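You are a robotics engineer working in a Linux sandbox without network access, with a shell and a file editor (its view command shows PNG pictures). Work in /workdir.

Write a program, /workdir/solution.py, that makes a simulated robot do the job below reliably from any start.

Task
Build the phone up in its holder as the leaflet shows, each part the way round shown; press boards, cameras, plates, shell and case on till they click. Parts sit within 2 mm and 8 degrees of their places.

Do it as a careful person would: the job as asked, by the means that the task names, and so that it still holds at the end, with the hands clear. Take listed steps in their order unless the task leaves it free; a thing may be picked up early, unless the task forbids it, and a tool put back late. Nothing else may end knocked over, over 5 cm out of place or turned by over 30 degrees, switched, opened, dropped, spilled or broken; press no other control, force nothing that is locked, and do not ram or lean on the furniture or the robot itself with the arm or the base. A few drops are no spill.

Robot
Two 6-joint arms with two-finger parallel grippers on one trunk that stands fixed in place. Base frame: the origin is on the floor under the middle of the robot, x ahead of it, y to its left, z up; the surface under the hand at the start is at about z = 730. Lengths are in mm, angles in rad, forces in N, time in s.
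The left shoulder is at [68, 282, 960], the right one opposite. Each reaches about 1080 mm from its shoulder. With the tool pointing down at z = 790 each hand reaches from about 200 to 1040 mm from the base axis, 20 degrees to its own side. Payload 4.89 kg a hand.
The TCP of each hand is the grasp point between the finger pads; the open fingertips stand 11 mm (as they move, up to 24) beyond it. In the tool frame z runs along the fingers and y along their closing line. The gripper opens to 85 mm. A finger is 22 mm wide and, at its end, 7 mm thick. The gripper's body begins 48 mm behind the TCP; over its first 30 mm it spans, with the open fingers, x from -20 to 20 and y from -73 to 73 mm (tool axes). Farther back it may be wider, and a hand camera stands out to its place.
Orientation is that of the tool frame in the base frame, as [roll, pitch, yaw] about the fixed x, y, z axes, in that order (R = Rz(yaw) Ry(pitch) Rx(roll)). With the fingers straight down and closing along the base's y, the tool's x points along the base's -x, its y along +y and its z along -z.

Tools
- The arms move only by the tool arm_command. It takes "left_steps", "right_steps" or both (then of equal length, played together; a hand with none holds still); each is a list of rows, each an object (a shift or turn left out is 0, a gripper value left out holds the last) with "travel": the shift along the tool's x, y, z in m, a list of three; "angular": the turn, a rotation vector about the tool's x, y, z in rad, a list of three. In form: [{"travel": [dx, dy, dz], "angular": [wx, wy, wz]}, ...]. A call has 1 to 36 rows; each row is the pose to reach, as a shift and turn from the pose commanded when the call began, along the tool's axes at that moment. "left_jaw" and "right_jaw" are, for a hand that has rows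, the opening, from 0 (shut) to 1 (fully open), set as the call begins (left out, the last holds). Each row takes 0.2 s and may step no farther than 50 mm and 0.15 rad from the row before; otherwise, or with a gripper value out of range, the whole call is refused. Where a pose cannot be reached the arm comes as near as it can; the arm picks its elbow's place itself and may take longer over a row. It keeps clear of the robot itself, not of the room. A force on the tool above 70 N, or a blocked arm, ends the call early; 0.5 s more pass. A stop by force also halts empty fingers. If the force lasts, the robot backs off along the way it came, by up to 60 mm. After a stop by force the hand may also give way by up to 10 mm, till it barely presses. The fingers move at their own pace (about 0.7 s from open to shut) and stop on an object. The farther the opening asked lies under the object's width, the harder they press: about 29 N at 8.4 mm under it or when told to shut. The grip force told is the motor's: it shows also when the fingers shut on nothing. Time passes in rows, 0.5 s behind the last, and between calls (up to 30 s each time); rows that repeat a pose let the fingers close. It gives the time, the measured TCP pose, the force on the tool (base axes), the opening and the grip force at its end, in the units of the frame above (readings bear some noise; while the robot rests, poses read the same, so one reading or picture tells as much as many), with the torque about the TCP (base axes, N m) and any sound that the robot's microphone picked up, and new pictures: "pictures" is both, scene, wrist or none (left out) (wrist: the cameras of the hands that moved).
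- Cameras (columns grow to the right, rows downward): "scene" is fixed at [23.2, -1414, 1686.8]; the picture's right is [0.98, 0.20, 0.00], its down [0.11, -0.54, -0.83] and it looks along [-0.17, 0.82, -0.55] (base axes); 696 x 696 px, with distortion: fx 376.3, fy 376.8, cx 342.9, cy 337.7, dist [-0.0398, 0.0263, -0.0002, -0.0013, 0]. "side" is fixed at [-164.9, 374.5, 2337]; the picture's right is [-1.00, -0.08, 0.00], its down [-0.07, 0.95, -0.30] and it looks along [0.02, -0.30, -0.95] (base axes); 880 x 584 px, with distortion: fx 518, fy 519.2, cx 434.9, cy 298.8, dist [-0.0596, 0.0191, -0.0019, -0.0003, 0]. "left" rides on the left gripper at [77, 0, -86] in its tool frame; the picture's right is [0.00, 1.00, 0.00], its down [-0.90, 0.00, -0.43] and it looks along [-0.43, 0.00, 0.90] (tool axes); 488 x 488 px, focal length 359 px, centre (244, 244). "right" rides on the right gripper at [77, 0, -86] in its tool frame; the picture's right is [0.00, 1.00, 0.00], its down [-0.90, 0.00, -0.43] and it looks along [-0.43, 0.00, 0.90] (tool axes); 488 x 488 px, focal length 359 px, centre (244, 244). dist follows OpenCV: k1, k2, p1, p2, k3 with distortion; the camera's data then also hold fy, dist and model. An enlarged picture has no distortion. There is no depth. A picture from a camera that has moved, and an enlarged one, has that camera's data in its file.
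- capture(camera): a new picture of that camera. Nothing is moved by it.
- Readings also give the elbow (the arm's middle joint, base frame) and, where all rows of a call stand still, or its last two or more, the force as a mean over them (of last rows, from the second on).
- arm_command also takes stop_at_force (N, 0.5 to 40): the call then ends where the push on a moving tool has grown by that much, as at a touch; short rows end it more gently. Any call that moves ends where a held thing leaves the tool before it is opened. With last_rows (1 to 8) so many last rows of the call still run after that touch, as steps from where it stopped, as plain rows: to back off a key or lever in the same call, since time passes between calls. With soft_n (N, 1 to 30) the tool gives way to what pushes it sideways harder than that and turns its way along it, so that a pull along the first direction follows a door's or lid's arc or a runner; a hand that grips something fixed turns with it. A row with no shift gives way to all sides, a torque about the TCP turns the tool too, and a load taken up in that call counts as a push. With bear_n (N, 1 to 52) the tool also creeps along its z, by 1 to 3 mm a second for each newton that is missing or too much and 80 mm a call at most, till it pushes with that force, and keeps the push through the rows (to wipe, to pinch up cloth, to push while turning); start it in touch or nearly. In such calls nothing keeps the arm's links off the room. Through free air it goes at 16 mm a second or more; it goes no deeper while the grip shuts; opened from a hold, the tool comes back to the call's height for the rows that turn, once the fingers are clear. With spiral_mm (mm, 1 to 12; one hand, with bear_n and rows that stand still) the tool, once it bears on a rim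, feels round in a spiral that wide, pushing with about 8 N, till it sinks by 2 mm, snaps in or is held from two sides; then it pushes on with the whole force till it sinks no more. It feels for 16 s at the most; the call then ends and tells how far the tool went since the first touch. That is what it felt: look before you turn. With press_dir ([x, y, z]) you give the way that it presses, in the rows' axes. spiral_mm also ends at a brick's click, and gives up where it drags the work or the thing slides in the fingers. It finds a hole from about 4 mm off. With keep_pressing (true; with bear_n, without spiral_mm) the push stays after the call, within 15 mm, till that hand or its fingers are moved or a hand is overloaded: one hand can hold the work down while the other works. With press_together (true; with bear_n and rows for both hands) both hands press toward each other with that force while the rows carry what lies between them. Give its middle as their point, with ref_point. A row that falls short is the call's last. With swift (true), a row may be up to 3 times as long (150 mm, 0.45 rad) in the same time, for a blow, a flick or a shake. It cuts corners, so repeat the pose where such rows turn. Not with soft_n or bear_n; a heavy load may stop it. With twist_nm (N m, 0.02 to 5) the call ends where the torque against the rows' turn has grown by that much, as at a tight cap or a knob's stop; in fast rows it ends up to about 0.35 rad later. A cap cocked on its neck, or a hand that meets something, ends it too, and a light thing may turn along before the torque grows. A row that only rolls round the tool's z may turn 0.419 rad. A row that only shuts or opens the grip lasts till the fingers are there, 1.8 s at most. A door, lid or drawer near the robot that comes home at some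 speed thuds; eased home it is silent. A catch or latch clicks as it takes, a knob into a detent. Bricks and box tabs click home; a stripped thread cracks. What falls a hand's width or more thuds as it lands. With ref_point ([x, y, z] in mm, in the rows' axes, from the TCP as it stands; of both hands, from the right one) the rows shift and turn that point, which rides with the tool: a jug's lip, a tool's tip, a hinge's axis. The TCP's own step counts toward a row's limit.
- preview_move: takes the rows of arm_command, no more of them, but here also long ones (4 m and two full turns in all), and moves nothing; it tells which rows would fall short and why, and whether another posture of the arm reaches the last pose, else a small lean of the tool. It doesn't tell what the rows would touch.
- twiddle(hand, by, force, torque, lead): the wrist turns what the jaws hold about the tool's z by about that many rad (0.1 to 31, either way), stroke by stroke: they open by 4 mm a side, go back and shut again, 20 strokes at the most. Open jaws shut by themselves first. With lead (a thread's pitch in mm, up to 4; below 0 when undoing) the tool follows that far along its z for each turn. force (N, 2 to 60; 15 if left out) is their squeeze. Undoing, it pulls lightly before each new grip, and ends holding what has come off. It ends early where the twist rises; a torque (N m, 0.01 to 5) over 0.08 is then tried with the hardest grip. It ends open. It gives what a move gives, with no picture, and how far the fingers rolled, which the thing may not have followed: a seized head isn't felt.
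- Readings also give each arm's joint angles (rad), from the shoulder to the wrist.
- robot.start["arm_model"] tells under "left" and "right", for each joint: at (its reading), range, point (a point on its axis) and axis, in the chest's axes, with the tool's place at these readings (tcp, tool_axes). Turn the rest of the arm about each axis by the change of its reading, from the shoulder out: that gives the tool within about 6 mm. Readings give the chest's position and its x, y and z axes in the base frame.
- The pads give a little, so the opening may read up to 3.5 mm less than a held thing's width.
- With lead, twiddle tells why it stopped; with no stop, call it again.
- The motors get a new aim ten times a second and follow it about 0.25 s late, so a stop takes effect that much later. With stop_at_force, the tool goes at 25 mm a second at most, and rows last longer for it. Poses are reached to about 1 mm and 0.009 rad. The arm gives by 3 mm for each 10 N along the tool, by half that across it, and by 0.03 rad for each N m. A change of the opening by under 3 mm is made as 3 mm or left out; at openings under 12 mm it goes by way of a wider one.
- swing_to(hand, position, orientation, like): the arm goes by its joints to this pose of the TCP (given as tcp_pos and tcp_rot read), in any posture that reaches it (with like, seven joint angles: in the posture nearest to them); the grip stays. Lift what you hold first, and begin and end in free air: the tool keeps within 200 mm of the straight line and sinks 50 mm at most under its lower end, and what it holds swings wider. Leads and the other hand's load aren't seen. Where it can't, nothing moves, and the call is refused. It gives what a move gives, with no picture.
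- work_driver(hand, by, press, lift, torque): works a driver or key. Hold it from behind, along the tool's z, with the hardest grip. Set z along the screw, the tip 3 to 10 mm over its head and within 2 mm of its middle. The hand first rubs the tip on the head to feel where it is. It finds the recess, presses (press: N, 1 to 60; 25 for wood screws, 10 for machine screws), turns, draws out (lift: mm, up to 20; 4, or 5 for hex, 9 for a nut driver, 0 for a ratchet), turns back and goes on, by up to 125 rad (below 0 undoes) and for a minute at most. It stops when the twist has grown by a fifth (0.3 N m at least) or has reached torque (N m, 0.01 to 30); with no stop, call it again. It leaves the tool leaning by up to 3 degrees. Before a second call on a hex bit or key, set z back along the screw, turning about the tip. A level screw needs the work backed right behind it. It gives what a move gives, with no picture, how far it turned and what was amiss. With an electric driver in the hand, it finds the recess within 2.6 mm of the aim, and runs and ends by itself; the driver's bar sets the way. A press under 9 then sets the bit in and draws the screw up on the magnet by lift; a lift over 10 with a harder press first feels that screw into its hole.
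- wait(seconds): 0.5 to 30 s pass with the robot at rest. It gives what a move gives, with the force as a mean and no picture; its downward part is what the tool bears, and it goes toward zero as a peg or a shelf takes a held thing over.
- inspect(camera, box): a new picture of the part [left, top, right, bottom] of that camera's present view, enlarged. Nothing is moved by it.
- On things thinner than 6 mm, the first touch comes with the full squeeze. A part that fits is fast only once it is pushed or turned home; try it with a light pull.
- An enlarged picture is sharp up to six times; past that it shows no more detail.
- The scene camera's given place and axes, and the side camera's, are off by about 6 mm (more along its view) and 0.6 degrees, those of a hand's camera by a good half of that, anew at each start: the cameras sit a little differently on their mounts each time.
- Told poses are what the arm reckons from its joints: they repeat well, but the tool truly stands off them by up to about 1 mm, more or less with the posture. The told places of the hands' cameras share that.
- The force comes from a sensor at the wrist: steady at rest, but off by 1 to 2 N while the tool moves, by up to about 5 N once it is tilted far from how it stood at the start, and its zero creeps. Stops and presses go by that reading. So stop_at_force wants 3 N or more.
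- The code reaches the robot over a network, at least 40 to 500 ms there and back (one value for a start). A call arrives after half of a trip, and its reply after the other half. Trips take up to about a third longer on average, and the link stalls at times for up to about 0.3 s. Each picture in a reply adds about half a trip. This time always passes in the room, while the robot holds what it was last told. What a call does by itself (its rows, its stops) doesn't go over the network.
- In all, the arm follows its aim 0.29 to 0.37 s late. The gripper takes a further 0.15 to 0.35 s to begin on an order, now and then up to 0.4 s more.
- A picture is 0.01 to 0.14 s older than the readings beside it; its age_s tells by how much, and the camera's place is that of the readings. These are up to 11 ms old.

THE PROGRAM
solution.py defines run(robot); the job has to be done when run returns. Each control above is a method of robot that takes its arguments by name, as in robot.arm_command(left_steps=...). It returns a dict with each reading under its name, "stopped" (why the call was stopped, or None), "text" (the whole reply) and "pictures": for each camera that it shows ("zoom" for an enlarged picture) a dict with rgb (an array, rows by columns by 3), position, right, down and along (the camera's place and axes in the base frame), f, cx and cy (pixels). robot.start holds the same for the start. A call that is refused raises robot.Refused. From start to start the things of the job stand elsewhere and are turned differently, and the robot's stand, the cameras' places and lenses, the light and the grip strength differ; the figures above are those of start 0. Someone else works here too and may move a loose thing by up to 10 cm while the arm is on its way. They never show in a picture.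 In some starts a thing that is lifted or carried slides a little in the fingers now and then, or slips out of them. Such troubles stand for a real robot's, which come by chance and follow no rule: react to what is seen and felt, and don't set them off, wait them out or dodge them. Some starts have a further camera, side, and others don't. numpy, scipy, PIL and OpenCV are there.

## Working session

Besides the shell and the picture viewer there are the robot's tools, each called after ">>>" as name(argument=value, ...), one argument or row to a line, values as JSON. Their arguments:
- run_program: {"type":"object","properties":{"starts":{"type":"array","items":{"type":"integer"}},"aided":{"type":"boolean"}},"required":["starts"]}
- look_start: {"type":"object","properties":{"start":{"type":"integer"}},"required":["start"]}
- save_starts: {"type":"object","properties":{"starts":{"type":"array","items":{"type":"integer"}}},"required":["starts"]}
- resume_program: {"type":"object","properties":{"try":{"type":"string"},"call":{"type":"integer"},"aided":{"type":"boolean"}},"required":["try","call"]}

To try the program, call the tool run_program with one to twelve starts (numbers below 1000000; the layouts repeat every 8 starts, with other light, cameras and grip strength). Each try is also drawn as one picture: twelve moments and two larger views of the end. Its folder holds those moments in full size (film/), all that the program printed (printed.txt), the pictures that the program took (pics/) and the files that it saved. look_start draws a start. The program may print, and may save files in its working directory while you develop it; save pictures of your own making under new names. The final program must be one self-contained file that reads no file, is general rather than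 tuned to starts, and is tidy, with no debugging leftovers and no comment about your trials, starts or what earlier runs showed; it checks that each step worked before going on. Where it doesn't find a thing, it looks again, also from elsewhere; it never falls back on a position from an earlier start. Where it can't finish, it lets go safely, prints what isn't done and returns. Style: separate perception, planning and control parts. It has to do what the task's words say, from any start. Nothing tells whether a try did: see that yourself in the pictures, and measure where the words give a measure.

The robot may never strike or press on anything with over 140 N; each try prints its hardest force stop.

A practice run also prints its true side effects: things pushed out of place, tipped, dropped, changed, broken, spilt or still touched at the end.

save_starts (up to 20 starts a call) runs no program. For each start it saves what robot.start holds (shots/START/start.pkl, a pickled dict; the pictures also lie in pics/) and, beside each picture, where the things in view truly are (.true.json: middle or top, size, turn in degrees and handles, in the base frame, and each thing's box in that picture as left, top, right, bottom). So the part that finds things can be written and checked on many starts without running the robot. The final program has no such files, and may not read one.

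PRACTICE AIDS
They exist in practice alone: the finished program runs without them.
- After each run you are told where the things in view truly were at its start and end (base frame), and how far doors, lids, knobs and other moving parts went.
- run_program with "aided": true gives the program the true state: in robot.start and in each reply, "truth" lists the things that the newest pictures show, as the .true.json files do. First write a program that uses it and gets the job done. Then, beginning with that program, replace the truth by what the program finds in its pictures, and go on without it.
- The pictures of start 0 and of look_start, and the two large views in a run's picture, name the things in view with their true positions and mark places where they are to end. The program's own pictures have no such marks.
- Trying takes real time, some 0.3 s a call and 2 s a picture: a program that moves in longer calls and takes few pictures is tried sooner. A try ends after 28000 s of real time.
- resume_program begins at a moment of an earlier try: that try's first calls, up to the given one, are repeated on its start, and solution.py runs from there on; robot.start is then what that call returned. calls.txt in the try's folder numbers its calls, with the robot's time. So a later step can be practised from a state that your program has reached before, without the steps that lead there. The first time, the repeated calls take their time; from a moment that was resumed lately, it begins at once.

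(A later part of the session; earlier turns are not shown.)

```bash
cd /workdir && wc -l dev/src/*.py dev/*.py
```

```text
    89 dev/src/00_geometry.py
   153 dev/src/10_models.py
   420 dev/src/20_perception.py
   186 dev/src/25_finding.py
   337 dev/src/30_planning.py
   191 dev/src/40_control.py
   366 dev/src/50_job.py
    17 dev/b0.py
    54 dev/b1.py
    32 dev/b2.py
    64 dev/base.py
    12 dev/build.py
    16 dev/e1.py
    28 dev/e2.py
    27 dev/e3.py
    23 dev/e4.py
    93 dev/hooks.py
    10 dev/lay.py
    49 dev/lib.py
    18 dev/mont.py
     7 dev/pics.py
    15 dev/pm.py
    11 dev/show.py
    43 dev/stress.py
     7 dev/sub.py
    10 dev/t_cal.py
    69 dev/t_dims.py
    15 dev/t_fit.py
    32 dev/t_hand.py
    28 dev/t_ik.py
     9 dev/t_meas.py
    27 dev/t_mot.py
    26 dev/t_plan.py
     7 dev/t_prof.py
    14 dev/t_search.py
    23 dev/t_surv.py
    12 dev/t_tmp.py
    22 dev/t_tray.py
    14 dev/t_v.py
     9 dev/tab.py
    56 dev/vis.py
    34 dev/x1.py
    14 dev/x2.py
    22 dev/x3.py
    27 dev/x4.py
    33 dev/x5.py
    23 dev/x6.py
    62 dev/x7.py
    13 dev/x8.py
  2869 total
```

```bash
cd /workdir && cat dev/src/00_geometry.py dev/src/10_models.py
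```

```text
"""Builds the phone up in its holder, in the order of the leaflet.

Parts of this file: geometry, models (what the things look like and where they belong),
perception (finding things in the hand cameras' pictures), planning (grasps that clear the
surroundings), control (arm moves) and the job. Lengths are in mm, angles in rad, forces in N.
"""
import copy
from collections import namedtuple
from dataclasses import dataclass
from itertools import product

import cv2
import numpy as np
from scipy.ndimage import gaussian_filter1d
from scipy.optimize import least_squares
from scipy.spatial.transform import Rotation

# ======================================================================================
# Geometry
# ======================================================================================

rad = np.radians
inv = np.linalg.inv
norm = np.linalg.norm
EX, EY, EZ = np.eye(3)


def pose(position=(0, 0, 0), rotation=None):
    T = np.eye(4)
    T[:3, 3] = position
    if rotation is not None:
        T[:3, :3] = rotation
    return T


def shift(x=0.0, y=0.0, z=0.0):
    return pose((x, y, z))


def turn(axis, angle):
    return pose(rotation=cv2.Rodrigues(np.asarray(axis, float) * angle)[0])


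def twist(x):
    """The pose of a six-vector: shift, then rotation vector."""
    return pose(x[:3], cv2.Rodrigues(np.array(x[3:6], float))[0])


def untwist(T):
    return np.r_[T[:3, 3], Rotation.from_matrix(T[:3, :3]).as_rotvec()]


def apply(T, points):
    return np.asarray(points, float) @ T[:3, :3].T + T[:3, 3]


def unit(v):
    return v / np.maximum(norm(v, axis=-1, keepdims=True), 1e-12)


def placed(T, position):
    """T's orientation at another position."""
    return pose(position, T[:3, :3])


def heading(T):
    return np.arctan2(T[1, 0], T[0, 0])


def tilt(T):
    return np.arccos(np.clip(T[2, 2], -1, 1))


def angle_between(A, B):
    return np.arccos(np.clip((np.trace(A[:3, :3].T @ B[:3, :3]) - 1) / 2, -1, 1))


def levelled(T):
    """T turned the least way so that the axis nearest to the vertical is vertical."""
    k = np.argmax(np.abs(T[2, :3]))
    up = T[:3, k] * np.sign(T[2, k])
    return placed(turn(unit(np.cross(up, EZ)), np.arccos(min(1.0, up[2]))) @ T, T[:3, 3])


def box_corners(low, high):
    return np.array([[x, y, z] for x in (low[0], high[0]) for y in (low[1], high[1])
                     for z in (low[2], high[2])], float)


# ======================================================================================
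# Models
# ======================================================================================
# A thing's frame has its origin under its middle. For a phone part the right way round it is
# parallel to the chassis's frame: y towards the camera end, x away from the SIM slot, z up.

Prism = namedtuple('Prism', 'x y sx sy z0 z1 colour corner fillet traced below', defaults=(0.0, 0.0, True, False))
Prism.__doc__ = 'An upright prism on a rounded rectangle; with z0 == z1, a mark on a top face or on the one below.'

BLACK, DARK, GREY, SILVER, WHITE = (48, 48, 48), (66, 66, 67), (125, 125, 125), (165, 160, 150), (200, 196, 186)
GREEN, BLUE, NAVY, RED = (42, 88, 58), (44, 70, 118), (64, 84, 128), (162, 52, 46)
ORANGE, COPPER, GOLD, YELLOW, PINK = (200, 116, 37), (180, 115, 50), (200, 157, 55), (195, 143, 32), (208, 88, 140)


def mark(x, y, sx, sy, z, colour, corner=0.0):
    return Prism(x, y, sx, sy, z, z, colour, corner)


def underside(x, y, sx, sy, colour):
    return Prism(x, y, sx, sy, 0.0, 0.0, colour, below=True)


def disc(x, y, diameter, z0, z1, colour):
    return Prism(x, y, diameter, diameter, z0, z1, colour, diameter / 2)


def block(x, y, sx, sy, z0, z1, colour, inset=0.0):
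    """A box whose sides lie in the shade, so that only the outline of its top shows well."""
    shaded = tuple(0.6 * c for c in colour)
    return [Prism(x, y, sx, sy, z0, z1, shaded, traced=False), mark(x, y, sx - inset, sy - inset, z1, colour)]


LOOKS = {
    'main board': [
        *block(0, 0, 34.2, 26.2, 0, 1.0, GREEN),
        *block(10.04, 4.53, 10.1, 11.1, 1.0, 2.2, BLACK),
        *block(10.29, -7.55, 10.5, 7.05, 1.0, 2.7, ORANGE),
        *block(-6.83, 0, 17.2, 22.9, 1.0, 2.7, SILVER),
        underside(0, 0, 34.2, 26.2, GREEN)],
    'large camera': [
        Prism(0, 0, 13.5, 13.5, 0, 5.9, BLACK, fillet=0.4),
        disc(0, 0, 10.8, 5.9, 6.3, DARK),
        disc(0, 0, 8.75, 6.4, 6.4, (60, 60, 62)),
        disc(0, 0, 6.05, 6.9, 6.9, BLACK)],
    'small camera': [
        Prism(0, 0, 10.1, 10.1, 0, 5.6, GOLD, fillet=0.4),
        disc(0, 0, 7.55, 5.6, 6.0, BLACK)],
    'earpiece': [
        Prism(0, 0, 15.2, 7.2, 0, 5.35, RED, fillet=0.9),
        mark(0, 0, 11.27, 4.04, 5.35, DARK)],
    'vibration motor': [
        Prism(0, 0, 13.5, 7.1, 0, 5.45, SILVER, fillet=0.8),
        mark(0, 0, 9.4, 4.9, 5.5, WHITE)],
    'vibration motor from afar': [Prism(0, 0, 13.5, 7.1, 0, 5.45, WHITE, fillet=0.8)],
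    'charging board': [
        *block(0, 0, 22.1, 18.8, 0, 1.0, BLUE),
        *block(0, 6.05, 18.1, 4.04, 1.0, 3.0, BLACK),
        *block(0, -5.36, 8.8, 7.5, 1.0, 4.3, SILVER, 0.8),
        underside(0, 0, 22.1, 18.8, BLUE)],
    'loudspeaker': [
        *block(0, 0, 24.8, 18.8, 0, 5.4, BLACK, 0.4),
        mark(0, 0, 18.1, 12.1, 5.7, SILVER),
        mark(0, 0, 15.06, 9.03, 5.7, DARK, 2),
        underside(0, 0, 24.4, 18.4, BLACK)],
    'battery': [
        Prism(0, 0, 50.55, 62.65, 0, 6, SILVER, fillet=1.0),
        mark(0, 24.96, 46, 8, 6, ORANGE)],
    'board shield': block(0, 0, 34.1, 26.1, 0, 1.0, SILVER) + [underside(0, 0, 34.1, 26.1, SILVER)] + [
        disc(5.515 * i, 5.02 * j, 1.95, 1.0, 1.0, BLACK) for i in (-2, -1, 0, 1, 2) for j in (-1.5, -0.5, 0.5, 1.5)],
    'antenna plate': block(0, 0, 49, 18.8, 0, 1.0, WHITE) + [underside(0, 0, 49, 18.8, WHITE)] + [
        mark(s * x, s * y, sx, sy, 1.0, COPPER) for s in (1, -1)
        for x, y, sx, sy in ((21.1, 0, 1.4, 12), (16.55, -6, 9.1, 1.4), (12, -1.5, 1.4, 9), (8, 3, 8, 1.4))],
    'rear shell': [
        Prism(0, 0, 57.2, 128.4, 0, 5.6, NAVY, 8, 0.8),
        mark(18.48, 47.65, 14.9, 29.84, 5.6, BLACK, 6)],
    'SIM carrier': [
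        *block(0, 0, 22.9, 14.3, 0, 1.8, DARK),
        mark(-10.4, 0, 2.1, 14.3, 1.8, SILVER),
        mark(2.04, 0, 12.14, 8.95, 1.8, PINK),
        underside(0, 0, 22.9, 14.3, DARK),
        underside(-10.4, 0, 2.1, 14.3, SILVER)],
    'bumper case': [
        Prism(0, 0, 61, 132.2, 0, 10.6, YELLOW, 10, 0.8),
        mark(18.3, 47.1, 16, 30.5, 10.6, BLACK)],
    'chassis': [
        Prism(0, 0, 57.2, 128.4, 3.0, 3.0, GREY, 8, traced=False),
        mark(18.66, 54.29, 2.4, 7.0, 2.9, GOLD),
        mark(18.66, 40.35, 2.2, 6.0, 2.9, GOLD),
        mark(18.66, 29.61, 6.0, 2.0, 2.9, GOLD),
        mark(0.0, 57.61, 8.0, 2.0, 2.9, GOLD),
        mark(-14.04, 20.07, 10.0, 4.0, 2.9, GOLD),
        mark(12.04, -50.88, 7.0, 3.0, 2.9, GOLD),
        mark(-13.04, -50.88, 12.0, 3.0, 2.9, GOLD),
        mark(0.0, -11.04, 40.0, 50.0, 3.0, BLACK, 2),
        Prism(-7.1, 38.94, 34.8, 26.8, 5.5, 5.5, DARK, traced=False),
        mark(4.0, 38.94, 3.15, 14.15, 5.5, GOLD)],
    'chassis from afar': [
        mark(0, 0, 57.2, 128.4, 5, GREY, 8),
        mark(0.0, -11.04, 40.0, 50.0, 3.0, BLACK, 2),
        mark(-7.1, 38.94, 36, 28, 5.5, DARK)],
    'tray': [mark(0, 0, 265, 165, 0, DARK)],
}


@dataclass(frozen=True)
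class Part:
    name: str
    side: str           # the arm that handles it, and the tray that it comes on
    stand: tuple        # its pedestal, in the tray's frame
    seat: tuple         # its place, in the chassis's frame
    height: float       # of its highest point
    guide: float        # how far the walls around that place rise above it
    ways: int           # how many headings look the same
    thumb: tuple        # where the shut fingers press on it: x and y from its middle, and their pitch
    clicks: bool
    tumbles: bool = False   # stout enough to rest on a side


PARTS = [
    Part('main board', 'left', (-2.5, -2.5), (-7.1, 38.94, 5.45), 2.7, 4.2, 1, (0, 0, 0), True),
    Part('large camera', 'left', (-92.5, -2.5), (18.66, 54.29, 3), 6.95, 3.0, 4, (5, 1, 0), True, True),
    Part('small camera', 'left', (-2.5, -57.5), (18.66, 40.35, 3), 6.65, 3.0, 4, (5, -2.5, 0), True, True),
    Part('vibration motor', 'left', (-92.5, -57.5), (18.66, 29.6, 3), 5.45, 3.0, 2, (5, -4, 0), False, True),
    Part('earpiece', 'left', (87.5, 57.5), (0, 57.6, 3), 5.35, 3.0, 2, (-4, 4, 0), False, True),
    Part('charging board', 'left', (87.5, -57.5), (-13.04, -50.88, 3), 4.35, 4.4, 1, (0, -1, -25), True),
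    Part('loudspeaker', 'left', (-92.5, 57.5), (12.04, -50.88, 3), 5.35, 3.0, 2, (-4, 0, 0), False, True),
    Part('battery', 'right', (97.5, 32.5), (0, -7.7, 3), 6.0, 3.0, 1, (0, 0, 0), False),
    Part('board shield', 'left', (87.5, -2.5), (-7.1, 38.94, 9.1), 1.0, 1.0, 2, (0, 0, 0), True),
    Part('antenna plate', 'left', (-2.5, 57.5), (0, -50.88, 9.1), 1.0, 1.0, 2, (0, 0, 0), True),
    Part('rear shell', 'right', (-92.5, -2.5), (0, 0, 6.0), 5.6, 1.0, 1, (0, 0, 0), True),
    Part('SIM carrier', 'right', (97.5, -52.5), (-17.1, 38.94, 2.55), 1.8, 0.0, 1, (0, 0, 0), False),
    Part('bumper case', 'right', (2.5, -2.5), (0, 0, 2.7), 10.6, 1.0, 1, (0, 0, 0), True),
]

SIM = PARTS[-2]

# Heights in the chassis's frame.
MAT, TRAY, PEDESTAL, FLOOR, RIBS, SAFE = -20.0, -17.0, -10.0, 3.0, 6.2, 26.0
PEDESTAL_SHARE = 0.75
CLEARING = (-135.0, -95.0)  # places along x on the free stretch of mat in front of the holder

WIDEST, PAD_HALF_WIDTH, PAD_THICKNESS = 85.0, 11.0, 7.0
WALL, SLOT_ENTRY = -28.6, 14.7    # the wall with the SIM slot; how far the carrier sticks out when it is let go
ABOVE_SLOT = box_corners((WALL, -64, 4.6), (-WALL, 64, 11.6))

# What stands in the fingers' way at the holder: x from, to, y from, to, top.
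HOLDER_BLOCKS = [(-24, 24, -70, 70, 0), (-25, 25, -95, 95, -14)] + [
    (*x, *y, 2.1) for x in ((-34, -15), (15, 34)) for y in ((-70, -50), (50, 70))]
CHASSIS_BLOCKS = [(-28.6, 28.6, -64.3, 64.3, 7.4)] + [
    (*x, *y, 10.1) for x in ((-25.5, -20), (6, 11.3)) for y in ((24.5, 30), (47, 53.5))] + [
    (*sorted((s * x0, s * x1)), *y, 10.1) for s in (1, -1) for x0, x1, y in (
        (24.7, 25.8, (-56, -46)), (15, 22, (-41.4, -40.3)), (15, 22, (-61.5, -60.4)))]
```

```bash
cd /workdir && cat dev/src/30_planning.py
```

```text
# ======================================================================================
# Planning
# ======================================================================================
# A solid is a box, held as the 4 x 4 matrix that maps the cube from -1 to 1 onto it.
# The tip frame has the tool's axes and its origin midway between the ends of the fingers.

BITE = 3.5              # how far the pads should reach below a part's upper edge
SHALLOW = 2.2           # at less than this they hold a part only with a corner, and not when they stand upright
MAX_YAW, MAX_TILT = rad(125), rad(56)
TIPPING = rad(75)       # a flat part that is let go at this tilt falls on its underside
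CUBE = box_corners((-1, -1, -1), (1, 1, 1))

Grasp = namedtuple('Grasp', 'tips width bite slack way')
Grasp.__doc__ = "The tip frame in the part's frame, width and depth gripped, the play of each open finger, the way out."
Plan = namedtuple('Plan', 'cost grasp goal')


def finger_length(opening):
    """How far the fingertips stand beyond the TCP: they swing on links of 57 mm."""
    return 24.1 - 57 + np.sqrt(57 ** 2 - ((opening - 11) / 2) ** 2)


def upright(yaw=0.0, pitch=0.0):
    """The tool pointing down, leant forwards and then turned about the vertical, in degrees."""
    return turn(EZ, rad(yaw)) @ turn(EY, rad(pitch) + np.pi)


def viewpoint(point, orientation, distance, camera):
    """The tool pose of that orientation at which its camera looks at the point from that distance."""
    turned = orientation @ camera
    return placed(turned, point - distance * turned[:3, 2]) @ inv(camera)


def solid(x0, x1, y0, y1, z0, z1):
    return pose(((x0 + x1) / 2, (y0 + y1) / 2, (z0 + z1) / 2), np.diag([x1 - x0, y1 - y0, z1 - z0]) / 2)


def part_solids(part):
    shape = SHAPES[part.name]
    return np.array([solid(p.x - p.sx / 2, p.x + p.sx / 2, p.y - p.sy / 2, p.y + p.sy / 2, p.z0, p.z1 + 0.7 * (p.corner * 2 == p.sx))
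                     for p in shape.prisms if p.z1 > p.z0])


def hand_solids(width, slack=0.0):
    """The fingers, swept from that width to their open place, then palm, camera and wrist; in the tip frame."""
    inner, outer = width / 2, width / 2 + slack + PAD_THICKNESS
    fingers = [solid(-half, half, *sorted((s * inner, s * (outer + back))), -72, -start)
               for s in (1, -1) for half, back, start in ((PAD_HALF_WIDTH, 0, 0), (8, 7.3, 5.5))]
    palm = 65 + 0.12 * width
    return np.array(fingers + [solid(-22, 22, -palm, palm, -110, -50), solid(55, 100, -25, 25, -150, -100),
                               solid(-48, 48, -48, 48, -330, -100)])


def grown(solids, sideways, upwards):
    """The solids made larger by a margin to the sides and above."""
    solids = np.array(solids)
    edges = solids[:, :3, :3]
    lengths = norm(edges, axis=1, keepdims=True)
    edges *= 1 + np.where(np.abs(edges[:, 2:]) > 0.7 * lengths, upwards, sideways) / lengths
    return solids


def corners_of(solids):
    return np.vstack([apply(S, CUBE) for S in solids])


def headroom(moving, fixed, way=EZ, offsets=((0, 0, 0),)):
    """For each offset of the moving solids: how far they must go along way to be clear of the fixed ones for good."""
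    a, b = (s.reshape(-1, 3, 4) for s in np.broadcast_arrays(moving[:, None, :3], fixed[None, :, :3]))
    ea, eb = (unit(s[..., :3].swapaxes(1, 2)) for s in (a, b))
    axes = np.concatenate([ea, eb, np.cross(ea[:, :, None], eb[:, None]).reshape(-1, 9, 3)], 1)
    axes = unit(np.where(norm(axes, axis=2, keepdims=True) < 1e-3, way, axes))
    axes *= np.where(axes @ way < 0, -1, 1)[..., None]
    reach = (np.abs(axes @ a[..., :3]).sum(2) + np.abs(axes @ b[..., :3]).sum(2))[..., None]
    gap, moves = axes @ (a - b)[..., 3:], axes @ np.transpose(offsets)
    rate = np.maximum(axes @ way, 1e-6)[..., None]
    enter, leave = ((-reach - gap - moves) / rate).max(1), ((reach - gap - moves) / rate).min(1)
    return np.where(enter < leave, leave, -np.inf).max(0)


def near(solids, point, distance):
    """Those of the solids that come within that distance of the point."""
    inside = np.clip(np.einsum('kij,j->ki', inv(solids), np.r_[point, 1]), -1, 1)
    return solids[norm(np.einsum('kij,kj->ki', solids, inside)[:, :3] - point, axis=1) < distance]


def up_axis(T):
    """The axis of the thing's own frame that points most nearly upwards."""
    k = np.argmax(np.abs(T[2, :3]))
    return np.eye(3)[k] * np.sign(T[2, k])


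def best_way_round(part, T, frame):
    """Of the poses that look the same as T, the one that is turned least from frame, or is rolled about its x."""
    alike = [T @ turn(EZ, 2 * np.pi * k / part.ways) for k in range(part.ways)]
    return max(alike, key=lambda other: other[:3, 0] @ frame[:3, 0] + 0.5 * other[:3, 1] @ frame[:3, 1])


def attitude(tool):
    """The tool's orientation as a lean about x and about y, after a turn about the vertical."""
    lean = unit(np.cross(tool[:3, 2], EZ)) * np.arccos(np.clip(-tool[2, 2], -1, 1))
    return np.r_[lean[:2], heading(turn(lean, -1) @ tool @ inv(upright()))]


def posture_cost(tool):
    """How awkward the tool's orientation is; infinite where it shouldn't be used."""
    lean = np.arccos(np.clip(-tool[2, 2], -1, 1))
    yaw = abs(np.arctan2(-tool[0, 1] - tool[1, 0], tool[1, 1] - tool[0, 0]))
    return 1.5 * lean + 1.5 * lean ** 2 + 0.2 * yaw if lean < MAX_TILT and yaw < MAX_YAW else np.inf


def grasp_families(part, T):
    """For each closing direction and pitch: the tips' orientation and places (part's frame), width, bites and costs."""
    body = part_solids(part)[0]
    half, up = np.diag(body)[:3], up_axis(T)
    wanted = BITE if half[2] < 5 else 2 * BITE
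    for closing in np.vstack([np.eye(3), -np.eye(3)]):
        width = 2 * half @ np.abs(closing)
        if closing @ up or not 4 < width < WIDEST - 10:
            continue
        along = np.cross(up, closing)
        length, top = 2 * half @ np.abs(along), body[:3, 3] + up * half
        span = min(length / 2 + 7, 14)
        spots = np.linspace(-0.5, 0.5, 41) * min(length, 60)
        for pitch in rad([0, -12, 12, -20, 20, -25, 25, -40, 40, -50, 50, -55, 55]):
            R = pose(rotation=np.c_[along, closing, -up]) @ turn(EY, pitch)
            if not np.isfinite(posture_cost(T @ R)):
                continue
            corner = -PAD_HALF_WIDTH * np.sign(pitch) * R[:3, 0]
            offsets, depths = (g.ravel() for g in np.meshgrid(np.arange(-span, span + 0.1, 0.7),
                                                              np.arange(0.5, wanted + 1.5 - corner @ up, 0.35)))
            places = top + np.outer(offsets, along) - np.outer(depths + corner @ up, up)
            edge = (top + spots[:, None] * along - places[:, None]) @ R[:3, :3]
            inside = np.minimum(2 * (PAD_HALF_WIDTH - np.abs(edge[..., 0])), -edge[..., 2])
            bite, share = inside.max(1), np.clip(inside / wanted, 0, 1)
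            hold = np.minimum(share.mean(1) * min(length, 60) / min(length, 12), share.max(1))
            off_centre = np.abs(share @ spots) / np.maximum(share.sum(1), 1e-6)
            pinch = depths < SHALLOW
            bite[pinch], off_centre[pinch] = depths[pinch], np.abs(offsets + corner @ along)[pinch]
            hold[pinch] = (0.15 + 0.03 * depths[pinch]) * (off_centre[pinch] < length / 2 - 1.5) * (abs(pitch) > rad(15))
            cost = 12 * (1 - hold) ** 1.5 + 0.1 * off_centre + 0.02 * np.abs(offsets) + 0.1 * np.abs(bite - wanted - 0.5)
            good = (hold > 0.14) & (bite < 9)
            if good.any():
                yield R, places[good], width, bite[good], cost[good] + posture_cost(T @ R)


def plan_handling(part, T, goals, obstacles, guide, reachable, failed=()):
    """The best grasp of the part at T that can also set it down at one of the goals, or None.

    Up to the height guide above a goal, its walls lead a part that is let go.
    Grasps like the failed ones (tip frames, as they stood) cost more.
    """
    best = Plan(np.inf, None, None)
    here = near(obstacles, T[:3, 3], 130)
    for R, places, width, bite, cost in sorted(grasp_families(part, T), key=lambda family: family[-1].min()):
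        ends = sorted(((goal, extra + posture_cost(goal @ R)) for goal, extra in goals), key=lambda end: end[1])
        for other in (other for other in failed if angle_between(T @ R, other) < rad(7)):
            cost += 1.5 * np.exp(-norm(apply(T, places) - other[:3, 3], axis=1) / 12)
        if not ends or cost.min() + ends[0][1] >= best.cost:
            continue
        closing = T[:3, :3] @ R[:3, 1]
        way = unit(EZ - closing[2] * closing)
        slack, crowding = np.zeros(len(places)), np.full(len(places), np.inf)
        left = np.flatnonzero(cost + ends[0][1] < best.cost)
        for play, margin, penalty in ((1.2, 0.4, 3.0), (1.7, 0.8, 1.2), (2.5, 1.3, 0.0)):
            hand = T @ R @ hand_solids(width, play)
            left = left[headroom(hand, grown(here, margin, 0.15 + margin / 4), way, places[left] @ T[:3, :3].T) <= 0]
            slack[left], crowding[left] = play, penalty
        for goal, extra in ends:
            left = np.flatnonzero(cost + crowding + extra < best.cost)
            if not len(left):
                break
            drop = release_height(goal @ R, width, obstacles, places[left] @ goal[:3, :3].T)
            total = (cost + crowding)[left] + extra + 0.5 * drop + 1.5 * np.maximum(drop - guide, 0)
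            total[drop > guide + (3 if guide else 0.6)] = np.inf
            k = left[total.argmin()]
            grasp = Grasp(placed(R, places[k]), width, bite[k], slack[k], way)
            if total.min() < best.cost:
                if not reachable(T @ grasp.tips):
                    break
                if reachable(goal @ grasp.tips):
                    best = Plan(total.min(), grasp, goal)
    return best if best.grasp else None


def release_height(tips, width, obstacles, offsets=((0, 0, 0),), margin=0.8):
    """How far above that pose the fingers must stay so that they can open."""
    there = grown(near(obstacles, tips[:3, 3], 130), margin, 0.35)
    return np.maximum(headroom(tips @ hand_solids(width, 1.8), there, EZ, offsets), 0)


class Bench:
    """What one arm knows of the bench, in the terms of its own readings."""

    def __init__(self, side, chassis, fitted, reachable):
        self.side, self.chassis, self.fitted, self.reachable = side, chassis, fitted, reachable
        self.tray = None
        self.loose = {}     # where the parts that aren't fitted were last known
        self.failed = []    # the tip frames of grasps that did not hold

    def height(self, level):
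        return self.chassis[2, 3] + level

    def seat(self, part):
        return self.chassis @ shift(*part.seat)

    def stand(self, part):
        return self.tray @ shift(*part.stand, PEDESTAL - TRAY)

    def pedestal(self, part):
        x, y = SHAPES[part.name].size[:2] * PEDESTAL_SHARE / 2
        return self.stand(part) @ solid(-x, x, -y, y, MAT - PEDESTAL, 0)

    def over_chassis(self, point):
        return bool(np.all(np.abs(apply(inv(self.chassis), point)[:2]) < SHAPES['chassis'].size[:2] / 2))

    def blocks(self, table):
        return self.chassis @ np.array([solid(*row[:4], MAT, row[4]) for row in table])

    def supports(self):
        """The table, the holder, the tray and its pedestals."""
        x, y = SHAPES['tray'].size[:2] / 2
        fixed = [self.chassis @ solid(-500, 500, -600, 600, MAT - 30, MAT), self.tray @ solid(-x, x, -y, y, MAT - TRAY - 5, 0)]
        return np.array([*fixed, *self.blocks(HOLDER_BLOCKS), *(self.pedestal(part) for part in PARTS if part.side == self.side)])

    def neighbours(self, but):
        """The loose parts, with room for what a distant picture leaves open."""
        return [S for part, T in self.loose.items() if part != but for S in grown(T @ part_solids(part), 1, 3)]

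    def obstacles(self, but):
        """All that the hand must keep off, the unknown things behind and beside the work area included."""
        beyond = [shift(110, 0, MAT) @ turn(EY, rad(27)) @ solid(0, 300, -600, 600, 0, 400),
                  solid(-250, 200, 340, 600, MAT, 115), solid(-250, 200, -600, -340, MAT, 115)]
        fitted = [S for part in self.fitted if part != but for S in self.seat(part) @ part_solids(part)]
        return np.array([*self.supports(), *(self.chassis @ np.array(beyond)), *self.blocks(CHASSIS_BLOCKS), *fitted, *self.neighbours(but)])

    def can_lie(self, part, T):
        """Whether a part at T neither floats nor is sunk into what bears it."""
        solids = T @ part_solids(part)
        if self.over_chassis(apply(T, SHAPES[part.name].middle)) and corners_of(solids)[:, 2].min() < self.height(-1):
            return False
        sunk = headroom(grown(solids[:1], -1.5, 0), self.supports())[0] > 2.5
        return not sunk and headroom(grown(solids, 1.5, 0), self.obstacles(part))[0] > -3

    def rested(self, part, T):
        """A measured pose, levelled if it is nearly level and set on what bears it if it nearly is."""
        shape = SHAPES[part.name]
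        if angle_between(T, levelled(T)) < rad(4):
            T = centred(shape, levelled(T), apply(T, shape.middle))
            levels = (MAT, TRAY, PEDESTAL)
        else:
            levels = (MAT, TRAY)
        lowest = corners_of(T @ part_solids(part))[:, 2].min()
        bearing = [self.height(level) - lowest for level in levels]
        gap = min(bearing, key=abs)
        return shift(z=gap) @ T if abs(gap) < 1.4 else T

    def fallen(self, part, T):
        """Where a part that is lost at T is likeliest to lie."""
        T = centred(SHAPES[part.name], levelled(T), apply(T, SHAPES[part.name].middle))
        return shift(z=headroom(T @ part_solids(part), self.obstacles(part))[0]) @ T

    def stands(self, part, lie, turning):
        """Poses on free pedestals where the part can wait, lying so, each with a cost.

        For turning it over, the fingers must be able to reach down beside the pedestal.
        """
        shape, options = SHAPES[part.name], []
        for owner in (other for other in PARTS if other.side == self.side):
            for quarter in range(4):
                T = turn(EZ, quarter * np.pi / 2) @ lie
                size, room = np.abs(T[:3, :3]) @ shape.size, SHAPES[owner.name].size[:2] * PEDESTAL_SHARE
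                T = centred(shape, self.stand(owner) @ T, apply(self.stand(owner), (0, 0, size[2] / 2)))
                others = np.array(self.neighbours(part) or [self.chassis @ solid(-1, 1, -1, 1, -1, 1)])
                if np.any(room < 0.3 * size[:2]) or headroom(grown(T @ part_solids(part), 4, 0), others)[0] > 0:
                    continue
                if turning and size[1] > room[1] + 2 and size[1] >= size[0] - 1:
                    options.append((T, owner.stand[0] / 30))
                elif not turning and np.all(room < size[:2] - 1):
                    options.append((T, 0.5 * (owner != part) + 4 * (quarter > 0) + owner.stand[0] / 300))
        return sorted(options, key=lambda option: option[1])[:6]

    def delivery(self, part):
        """Where the fingers bring the part: its seat, or for the SIM carrier the mouth of its slot."""
        return self.seat(part) @ shift(x=-SLOT_ENTRY * (part is SIM))

    def in_slot(self, T):
        """Whether the nose of the SIM carrier, at T, is inside its slot."""
        x, y, z = apply(inv(self.seat(SIM)) @ T, (SHAPES[SIM.name].high[0], 0, 0))
        return x > SHAPES[SIM.name].low[0] and abs(y) < 2.5 and abs(z) < 2.5 and angle_between(T, self.chassis) < rad(14)

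    def delivered(self, part, T):
        return self.in_slot(T) if part is SIM else self.is_at(T, self.seat(part), 1.6, 3.2, 7)

    def is_at(self, T, goal, sideways, proud, angle):
        off = (inv(goal) @ T)[:3, 3]
        return norm(off[:2]) < sideways and -1 < off[2] < proud and angle_between(T, goal) < rad(angle)

    def clearings(self, part, lies):
        """Poses on the free mat with the part in one of these lies, each with a cost."""
        shape, options = SHAPES[part.name], []
        for lie, eighth, x in product(lies, range(8), CLEARING):
            T = centred(shape, turn(EZ, eighth * np.pi / 4) @ lie, np.array([x, 0, 0]))
            options.append((self.chassis @ shift(z=MAT - apply(T, shape.corners)[:, 2].min()) @ T, 0))
        return options

    def plan(self, part, T, haste=0.0):
        """The next handling of the part: to its seat if a grasp allows that, else aside into a better lie.

        With more haste, a poorer grasp is good enough to go straight to the seat.
        """
        obstacles = self.obstacles(part)

        def onward(start):
            return plan_handling(part, start, [(self.delivery(part), 0)], obstacles, part.guide, self.reachable, self.failed)

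        def aside(goals, fall=0):
            fresh = [(goal, cost) for goal, cost in goals if not self.is_at(T, goal, 3, 2, 10)]
            return plan_handling(part, T, fresh, obstacles, fall, self.reachable, self.failed)

        up, same = up_axis(T), pose(rotation=np.round((turn(EZ, -heading_of(levelled(T))) @ levelled(T))[:3, :3]))
        if up[2] < 0 and not part.tumbles:
            tipped = [turn(axis, sign * TIPPING) for axis in (EX, EY) for sign in (1, -1)]
            return aside(self.clearings(part, tipped), 6) or aside(self.clearings(part, [same]))
        direct, stands = onward(T), self.stands(part, np.eye(4), False)[:4]
        later = [(goal, cost, onward(goal)) for goal, cost in stands]
        least = min((plan.cost for _, _, plan in later if plan), default=np.inf)
        excess = direct.cost - least if direct and direct.grasp.bite >= SHALLOW else np.inf
        if excess < 1.2 + haste:
            return direct
        plan = aside([(goal, cost + plan.cost - least) for goal, cost, plan in later if plan])
        if plan or direct:
            return plan if plan and excess > 0.4 * plan.cost else direct
        plan = aside(self.stands(part, turn(EX, np.pi / 2), True)) if up[2] < 0 else None
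        return plan or aside(self.stands(part, same, up[2] < 1)) or aside(self.clearings(part, [same]))
```

```bash
cd /workdir && cat dev/src/40_control.py
```

```text
# ======================================================================================
# Control
# ======================================================================================

ARM_STIFFNESS = 2.7     # N/mm along the tool


class Trouble(Exception):
    """A step did not go as planned."""


class OutOfReach(Trouble):
    """The arm fell short of a pose."""


class Lost(Trouble):
    """A part is nowhere to be seen."""


def glide(start, end, step, angle=0.13):
    """Poses on the straight way from start to end, the end included."""
    x = untwist(inv(start) @ end)
    count = int(max(1, np.ceil(norm(x[:3]) / step - 1e-6), np.ceil(norm(x[3:]) / angle)))
    return [start @ twist(x * k / count) for k in range(1, count + 1)]


def sweep(start, end, step, angle):
    """As glide, for a tool that points downwards: it turns by way of its usual heading, not round the back."""
    a, b = (np.r_[T[:3, 3], attitude(T)] for T in (start, end))
    count = int(np.ceil(max(1, norm((b - a)[:3]) / step, (norm((b - a)[3:5]) + abs(b[5] - a[5])) / angle)))
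    return [placed(turn(np.r_[x[3:5], 0], 1) @ turn(EZ, x[5]) @ upright(), x[:3]) for x in np.linspace(a, b, count + 1)[1:]]


def nearest_on_path(poses, T):
    """The pose on the path through these poses that lies nearest to T."""
    dense = poses[:1] + [P for A, B in zip(poses, poses[1:]) for P in glide(A, B, 0.1, 0.002)]
    return min(dense, key=lambda P: norm(P[:3, 3] - T[:3, 3]) + 20 * angle_between(P, T))


class Arm:
    """One arm with its gripper and camera."""

    def __init__(self, robot, side):
        self.robot, self.side = robot, side
        self.mount = np.eye(4)          # how the camera sits off its nominal pose
        self.stretch = np.zeros(3)      # how the fingertips sit off theirs, as that camera sees it
        self.load = np.zeros((0, 3))    # corners of what the hand holds, in the tool's frame
        self.clicks = 0
        self.reach = {}                 # which steep poses the arm can take
        self.posture = list(robot.start[side + '_joint angles'])
        self.read(robot.start)
        self.aim = self.tcp
        picture = robot.start['pictures'][side]
        self.camera = inv(self.tcp) @ told_pose(picture)
        self.focal, self.pixels = picture['f'], len(picture['rgb'])

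    def read(self, reply):
        rotation = Rotation.from_euler('xyz', reply[self.side + '_tcp_rot']).as_matrix()
        self.tcp = pose(reply[self.side + '_tcp_pos'], rotation)
        self.force = np.array(reply[self.side + '_contact_force'], float)
        self.opening = float(reply[self.side + '_opening'])
        self.stopped = reply['stopped']
        self.clicks += sum(line.startswith('heard') and ('snap' in line or 'click' in line)
                           for line in reply['text'].splitlines())

    def tips(self, opening):
        """The tip frame in the tool's frame."""
        return shift(*(self.stretch + finger_length(opening) * EZ))

    def rows(self, poses):
        steps = (untwist(inv(self.aim) @ T) for T in poses)
        return {self.side + '_steps': [dict(travel=(x[:3] / 1000).tolist(), angular=x[3:].tolist()) for x in steps]}

    def reachable(self, tips):
        """Whether the arm can bring the fingertips to that pose, with some lean to spare."""
        x = attitude(tips)
        if norm(x[:2]) < rad(30) and abs(x[2]) < rad(100):
            return True
        key = (*np.round(tips[:3, 3] / 25), *np.round(x / 0.1))
        if key not in self.reach:
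            further = placed(turn(np.r_[x[:2], 0], 0.08) @ tips, tips[:3, 3]) @ inv(self.tips(20))
            path = sweep(self.aim, shift(z=50) @ further, 60, 0.25) + [further]
            self.reach[key] = 'fall short' not in self.robot.preview_move(**self.rows(path))['text']
        return self.reach[key]

    def play(self, poses, jaw=None, **options):
        """Runs through the poses; tells whether that went without a stop."""
        for first in range(0, len(poses), 36):
            batch = poses[first:first + 36]
            options.update(self.rows(batch))
            if jaw is not None:
                options[self.side + '_jaw'] = float(np.clip(jaw / WIDEST, 0, 1))
            self.read(self.robot.arm_command(**options))
            if self.stopped:
                on_path = "row's line" in self.stopped
                self.aim = nearest_on_path([self.aim] + batch, self.tcp) if on_path else self.tcp
                return False
            self.aim = batch[-1]
        return True

    def go(self, *targets, step=40.0, rest=1, **options):
        poses = [self.aim]
        for target in targets:
            poses += glide(poses[-1], target, step)
        return self.play(poses[1:] + poses[-1:] * rest, **options)

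    def set_jaw(self, opening):
        self.go(self.aim, jaw=opening, rest=4)

    def above(self, T, height):
        """T, raised if need be so that fingers and load are above that height."""
        ends = apply(self.tips(11), box_corners((-PAD_HALF_WIDTH, -12 - self.opening / 2, 0), (PAD_HALF_WIDTH, 12 + self.opening / 2, 0)))
        return shift(z=max(0.0, height - apply(T, np.vstack([ends, self.load]))[:, 2].min())) @ T

    def travel(self, target, height, jaw=None):
        """Goes up to that height, across and down to the target."""
        step, angle = (20, 0.09) if len(self.load) else (45, 0.14)
        poses = [self.aim]
        start, end = self.above(self.aim, height), self.above(target, height)
        if start[2, 3] > self.aim[2, 3] + 0.5:
            poses += glide(self.aim, start, step / 2) + [start]
            if jaw is not None:
                self.play(poses[1:])
                poses = [self.aim]
        poses += [self.above(T, height) for T in sweep(start, end, step, angle)]
        if end[2, 3] > target[2, 3] + 0.5:
            poses += [end] + glide(end, target, step / 3)
        if self.play(poses[1:] + [target] * 2, jaw) and 2 < norm(self.tcp[:3, 3] - target[:3, 3]) < 20:
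            self.go(target)
            self.aim = self.tcp
            self.go(target, step=5, rest=2)
        if self.stopped:
            raise Trouble(f'the {self.side} arm was {self.stopped.partition(";")[0]}')
        if norm(self.tcp[:3, 3] - target[:3, 3]) > 4 or angle_between(self.tcp, target) > 0.05:
            self.aim = self.tcp
            raise OutOfReach(f'the {self.side} arm did not get where it was sent')

    def unwind(self, target):
        """Rises and swings to the target in the posture that the arm had at the start."""
        self.go(shift(z=120) @ self.aim, step=20)
        angles = Rotation.from_matrix(target[:3, :3]).as_euler('xyz')
        self.read(self.robot.swing_to(hand=self.side, position=target[:3, 3].tolist(), orientation=angles.tolist(), like=self.posture))
        self.aim = self.tcp
        self.go(target)

    def trim(self, way=EZ):
        """Takes a step down in free air and corrects the aim by what the tool then reads sideways.

        The arm ignores changes of under a millimetre, so the correction comes with the next step.
        """
        self.go(shift(*(-2.2 * way)) @ self.aim, rest=2)
        miss = self.tcp[:3, 3] - self.aim[:3, 3]
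        turned = twist(np.r_[0, 0, 0, 0.8 * untwist(inv(self.aim) @ self.tcp)[3:]])
        self.aim = shift(*(0.6 * (miss - (miss @ way) * way))) @ self.aim @ turned

    def lower(self, target, way=EZ, force=4):
        """Goes down along way to the target, or till it touches; gives the distance left."""
        last = shift(*(2.2 * way)) @ target
        if (self.aim[:3, 3] - last[:3, 3]) @ way < 1 or self.go(last, step=2.2, rest=0, stop_at_force=force):
            self.go(target, step=3.3, rest=2)
        return (self.tcp[:3, 3] - target[:3, 3]) @ way

    def feel(self, target, force=3):
        """Creeps towards the target till it touches; tells whether it did."""
        return not self.go(target, step=1.0, rest=1, stop_at_force=force)

    def push(self, direction, force):
        """Pushes on what the tool touches with that force and draws back a little; gives how far it got."""
        start = self.aim
        self.go(shift(*(direction * force / 2)) @ start, step=1.2, rest=2, stop_at_force=force)
        reached = self.tcp
        self.go(shift(*(-2.5 * direction)) @ start, step=4)
        return reached

    def look(self, point=None, radius=None):
        """A picture; enlarged to a ball of that radius about the point, if these are given."""
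        half = u = v = self.pixels // 2
        if point is not None:
            q = apply(inv(self.tcp @ self.camera @ self.mount), point)
            half = int(np.clip(self.focal * radius / q[2], self.pixels / 12 + 1, half))
            u, v = np.clip(q[:2] / q[2] * self.focal + u, half, self.pixels - half).astype(int).tolist()
        reply = self.robot.inspect(camera=self.side, box=[u - half, v - half, u + half, v + half])
        if self.side + '_tcp_pos' in reply:
            self.read(reply)
        view = View(reply['pictures']['zoom'], self.tcp @ self.camera, self.mount)
        if self.opening > WIDEST - 3:
            for finger in (self.tcp @ self.tips(self.opening) @ hand_solids(self.opening - 2))[:4]:
                view.hide(apply(finger, CUBE))
        return view
```

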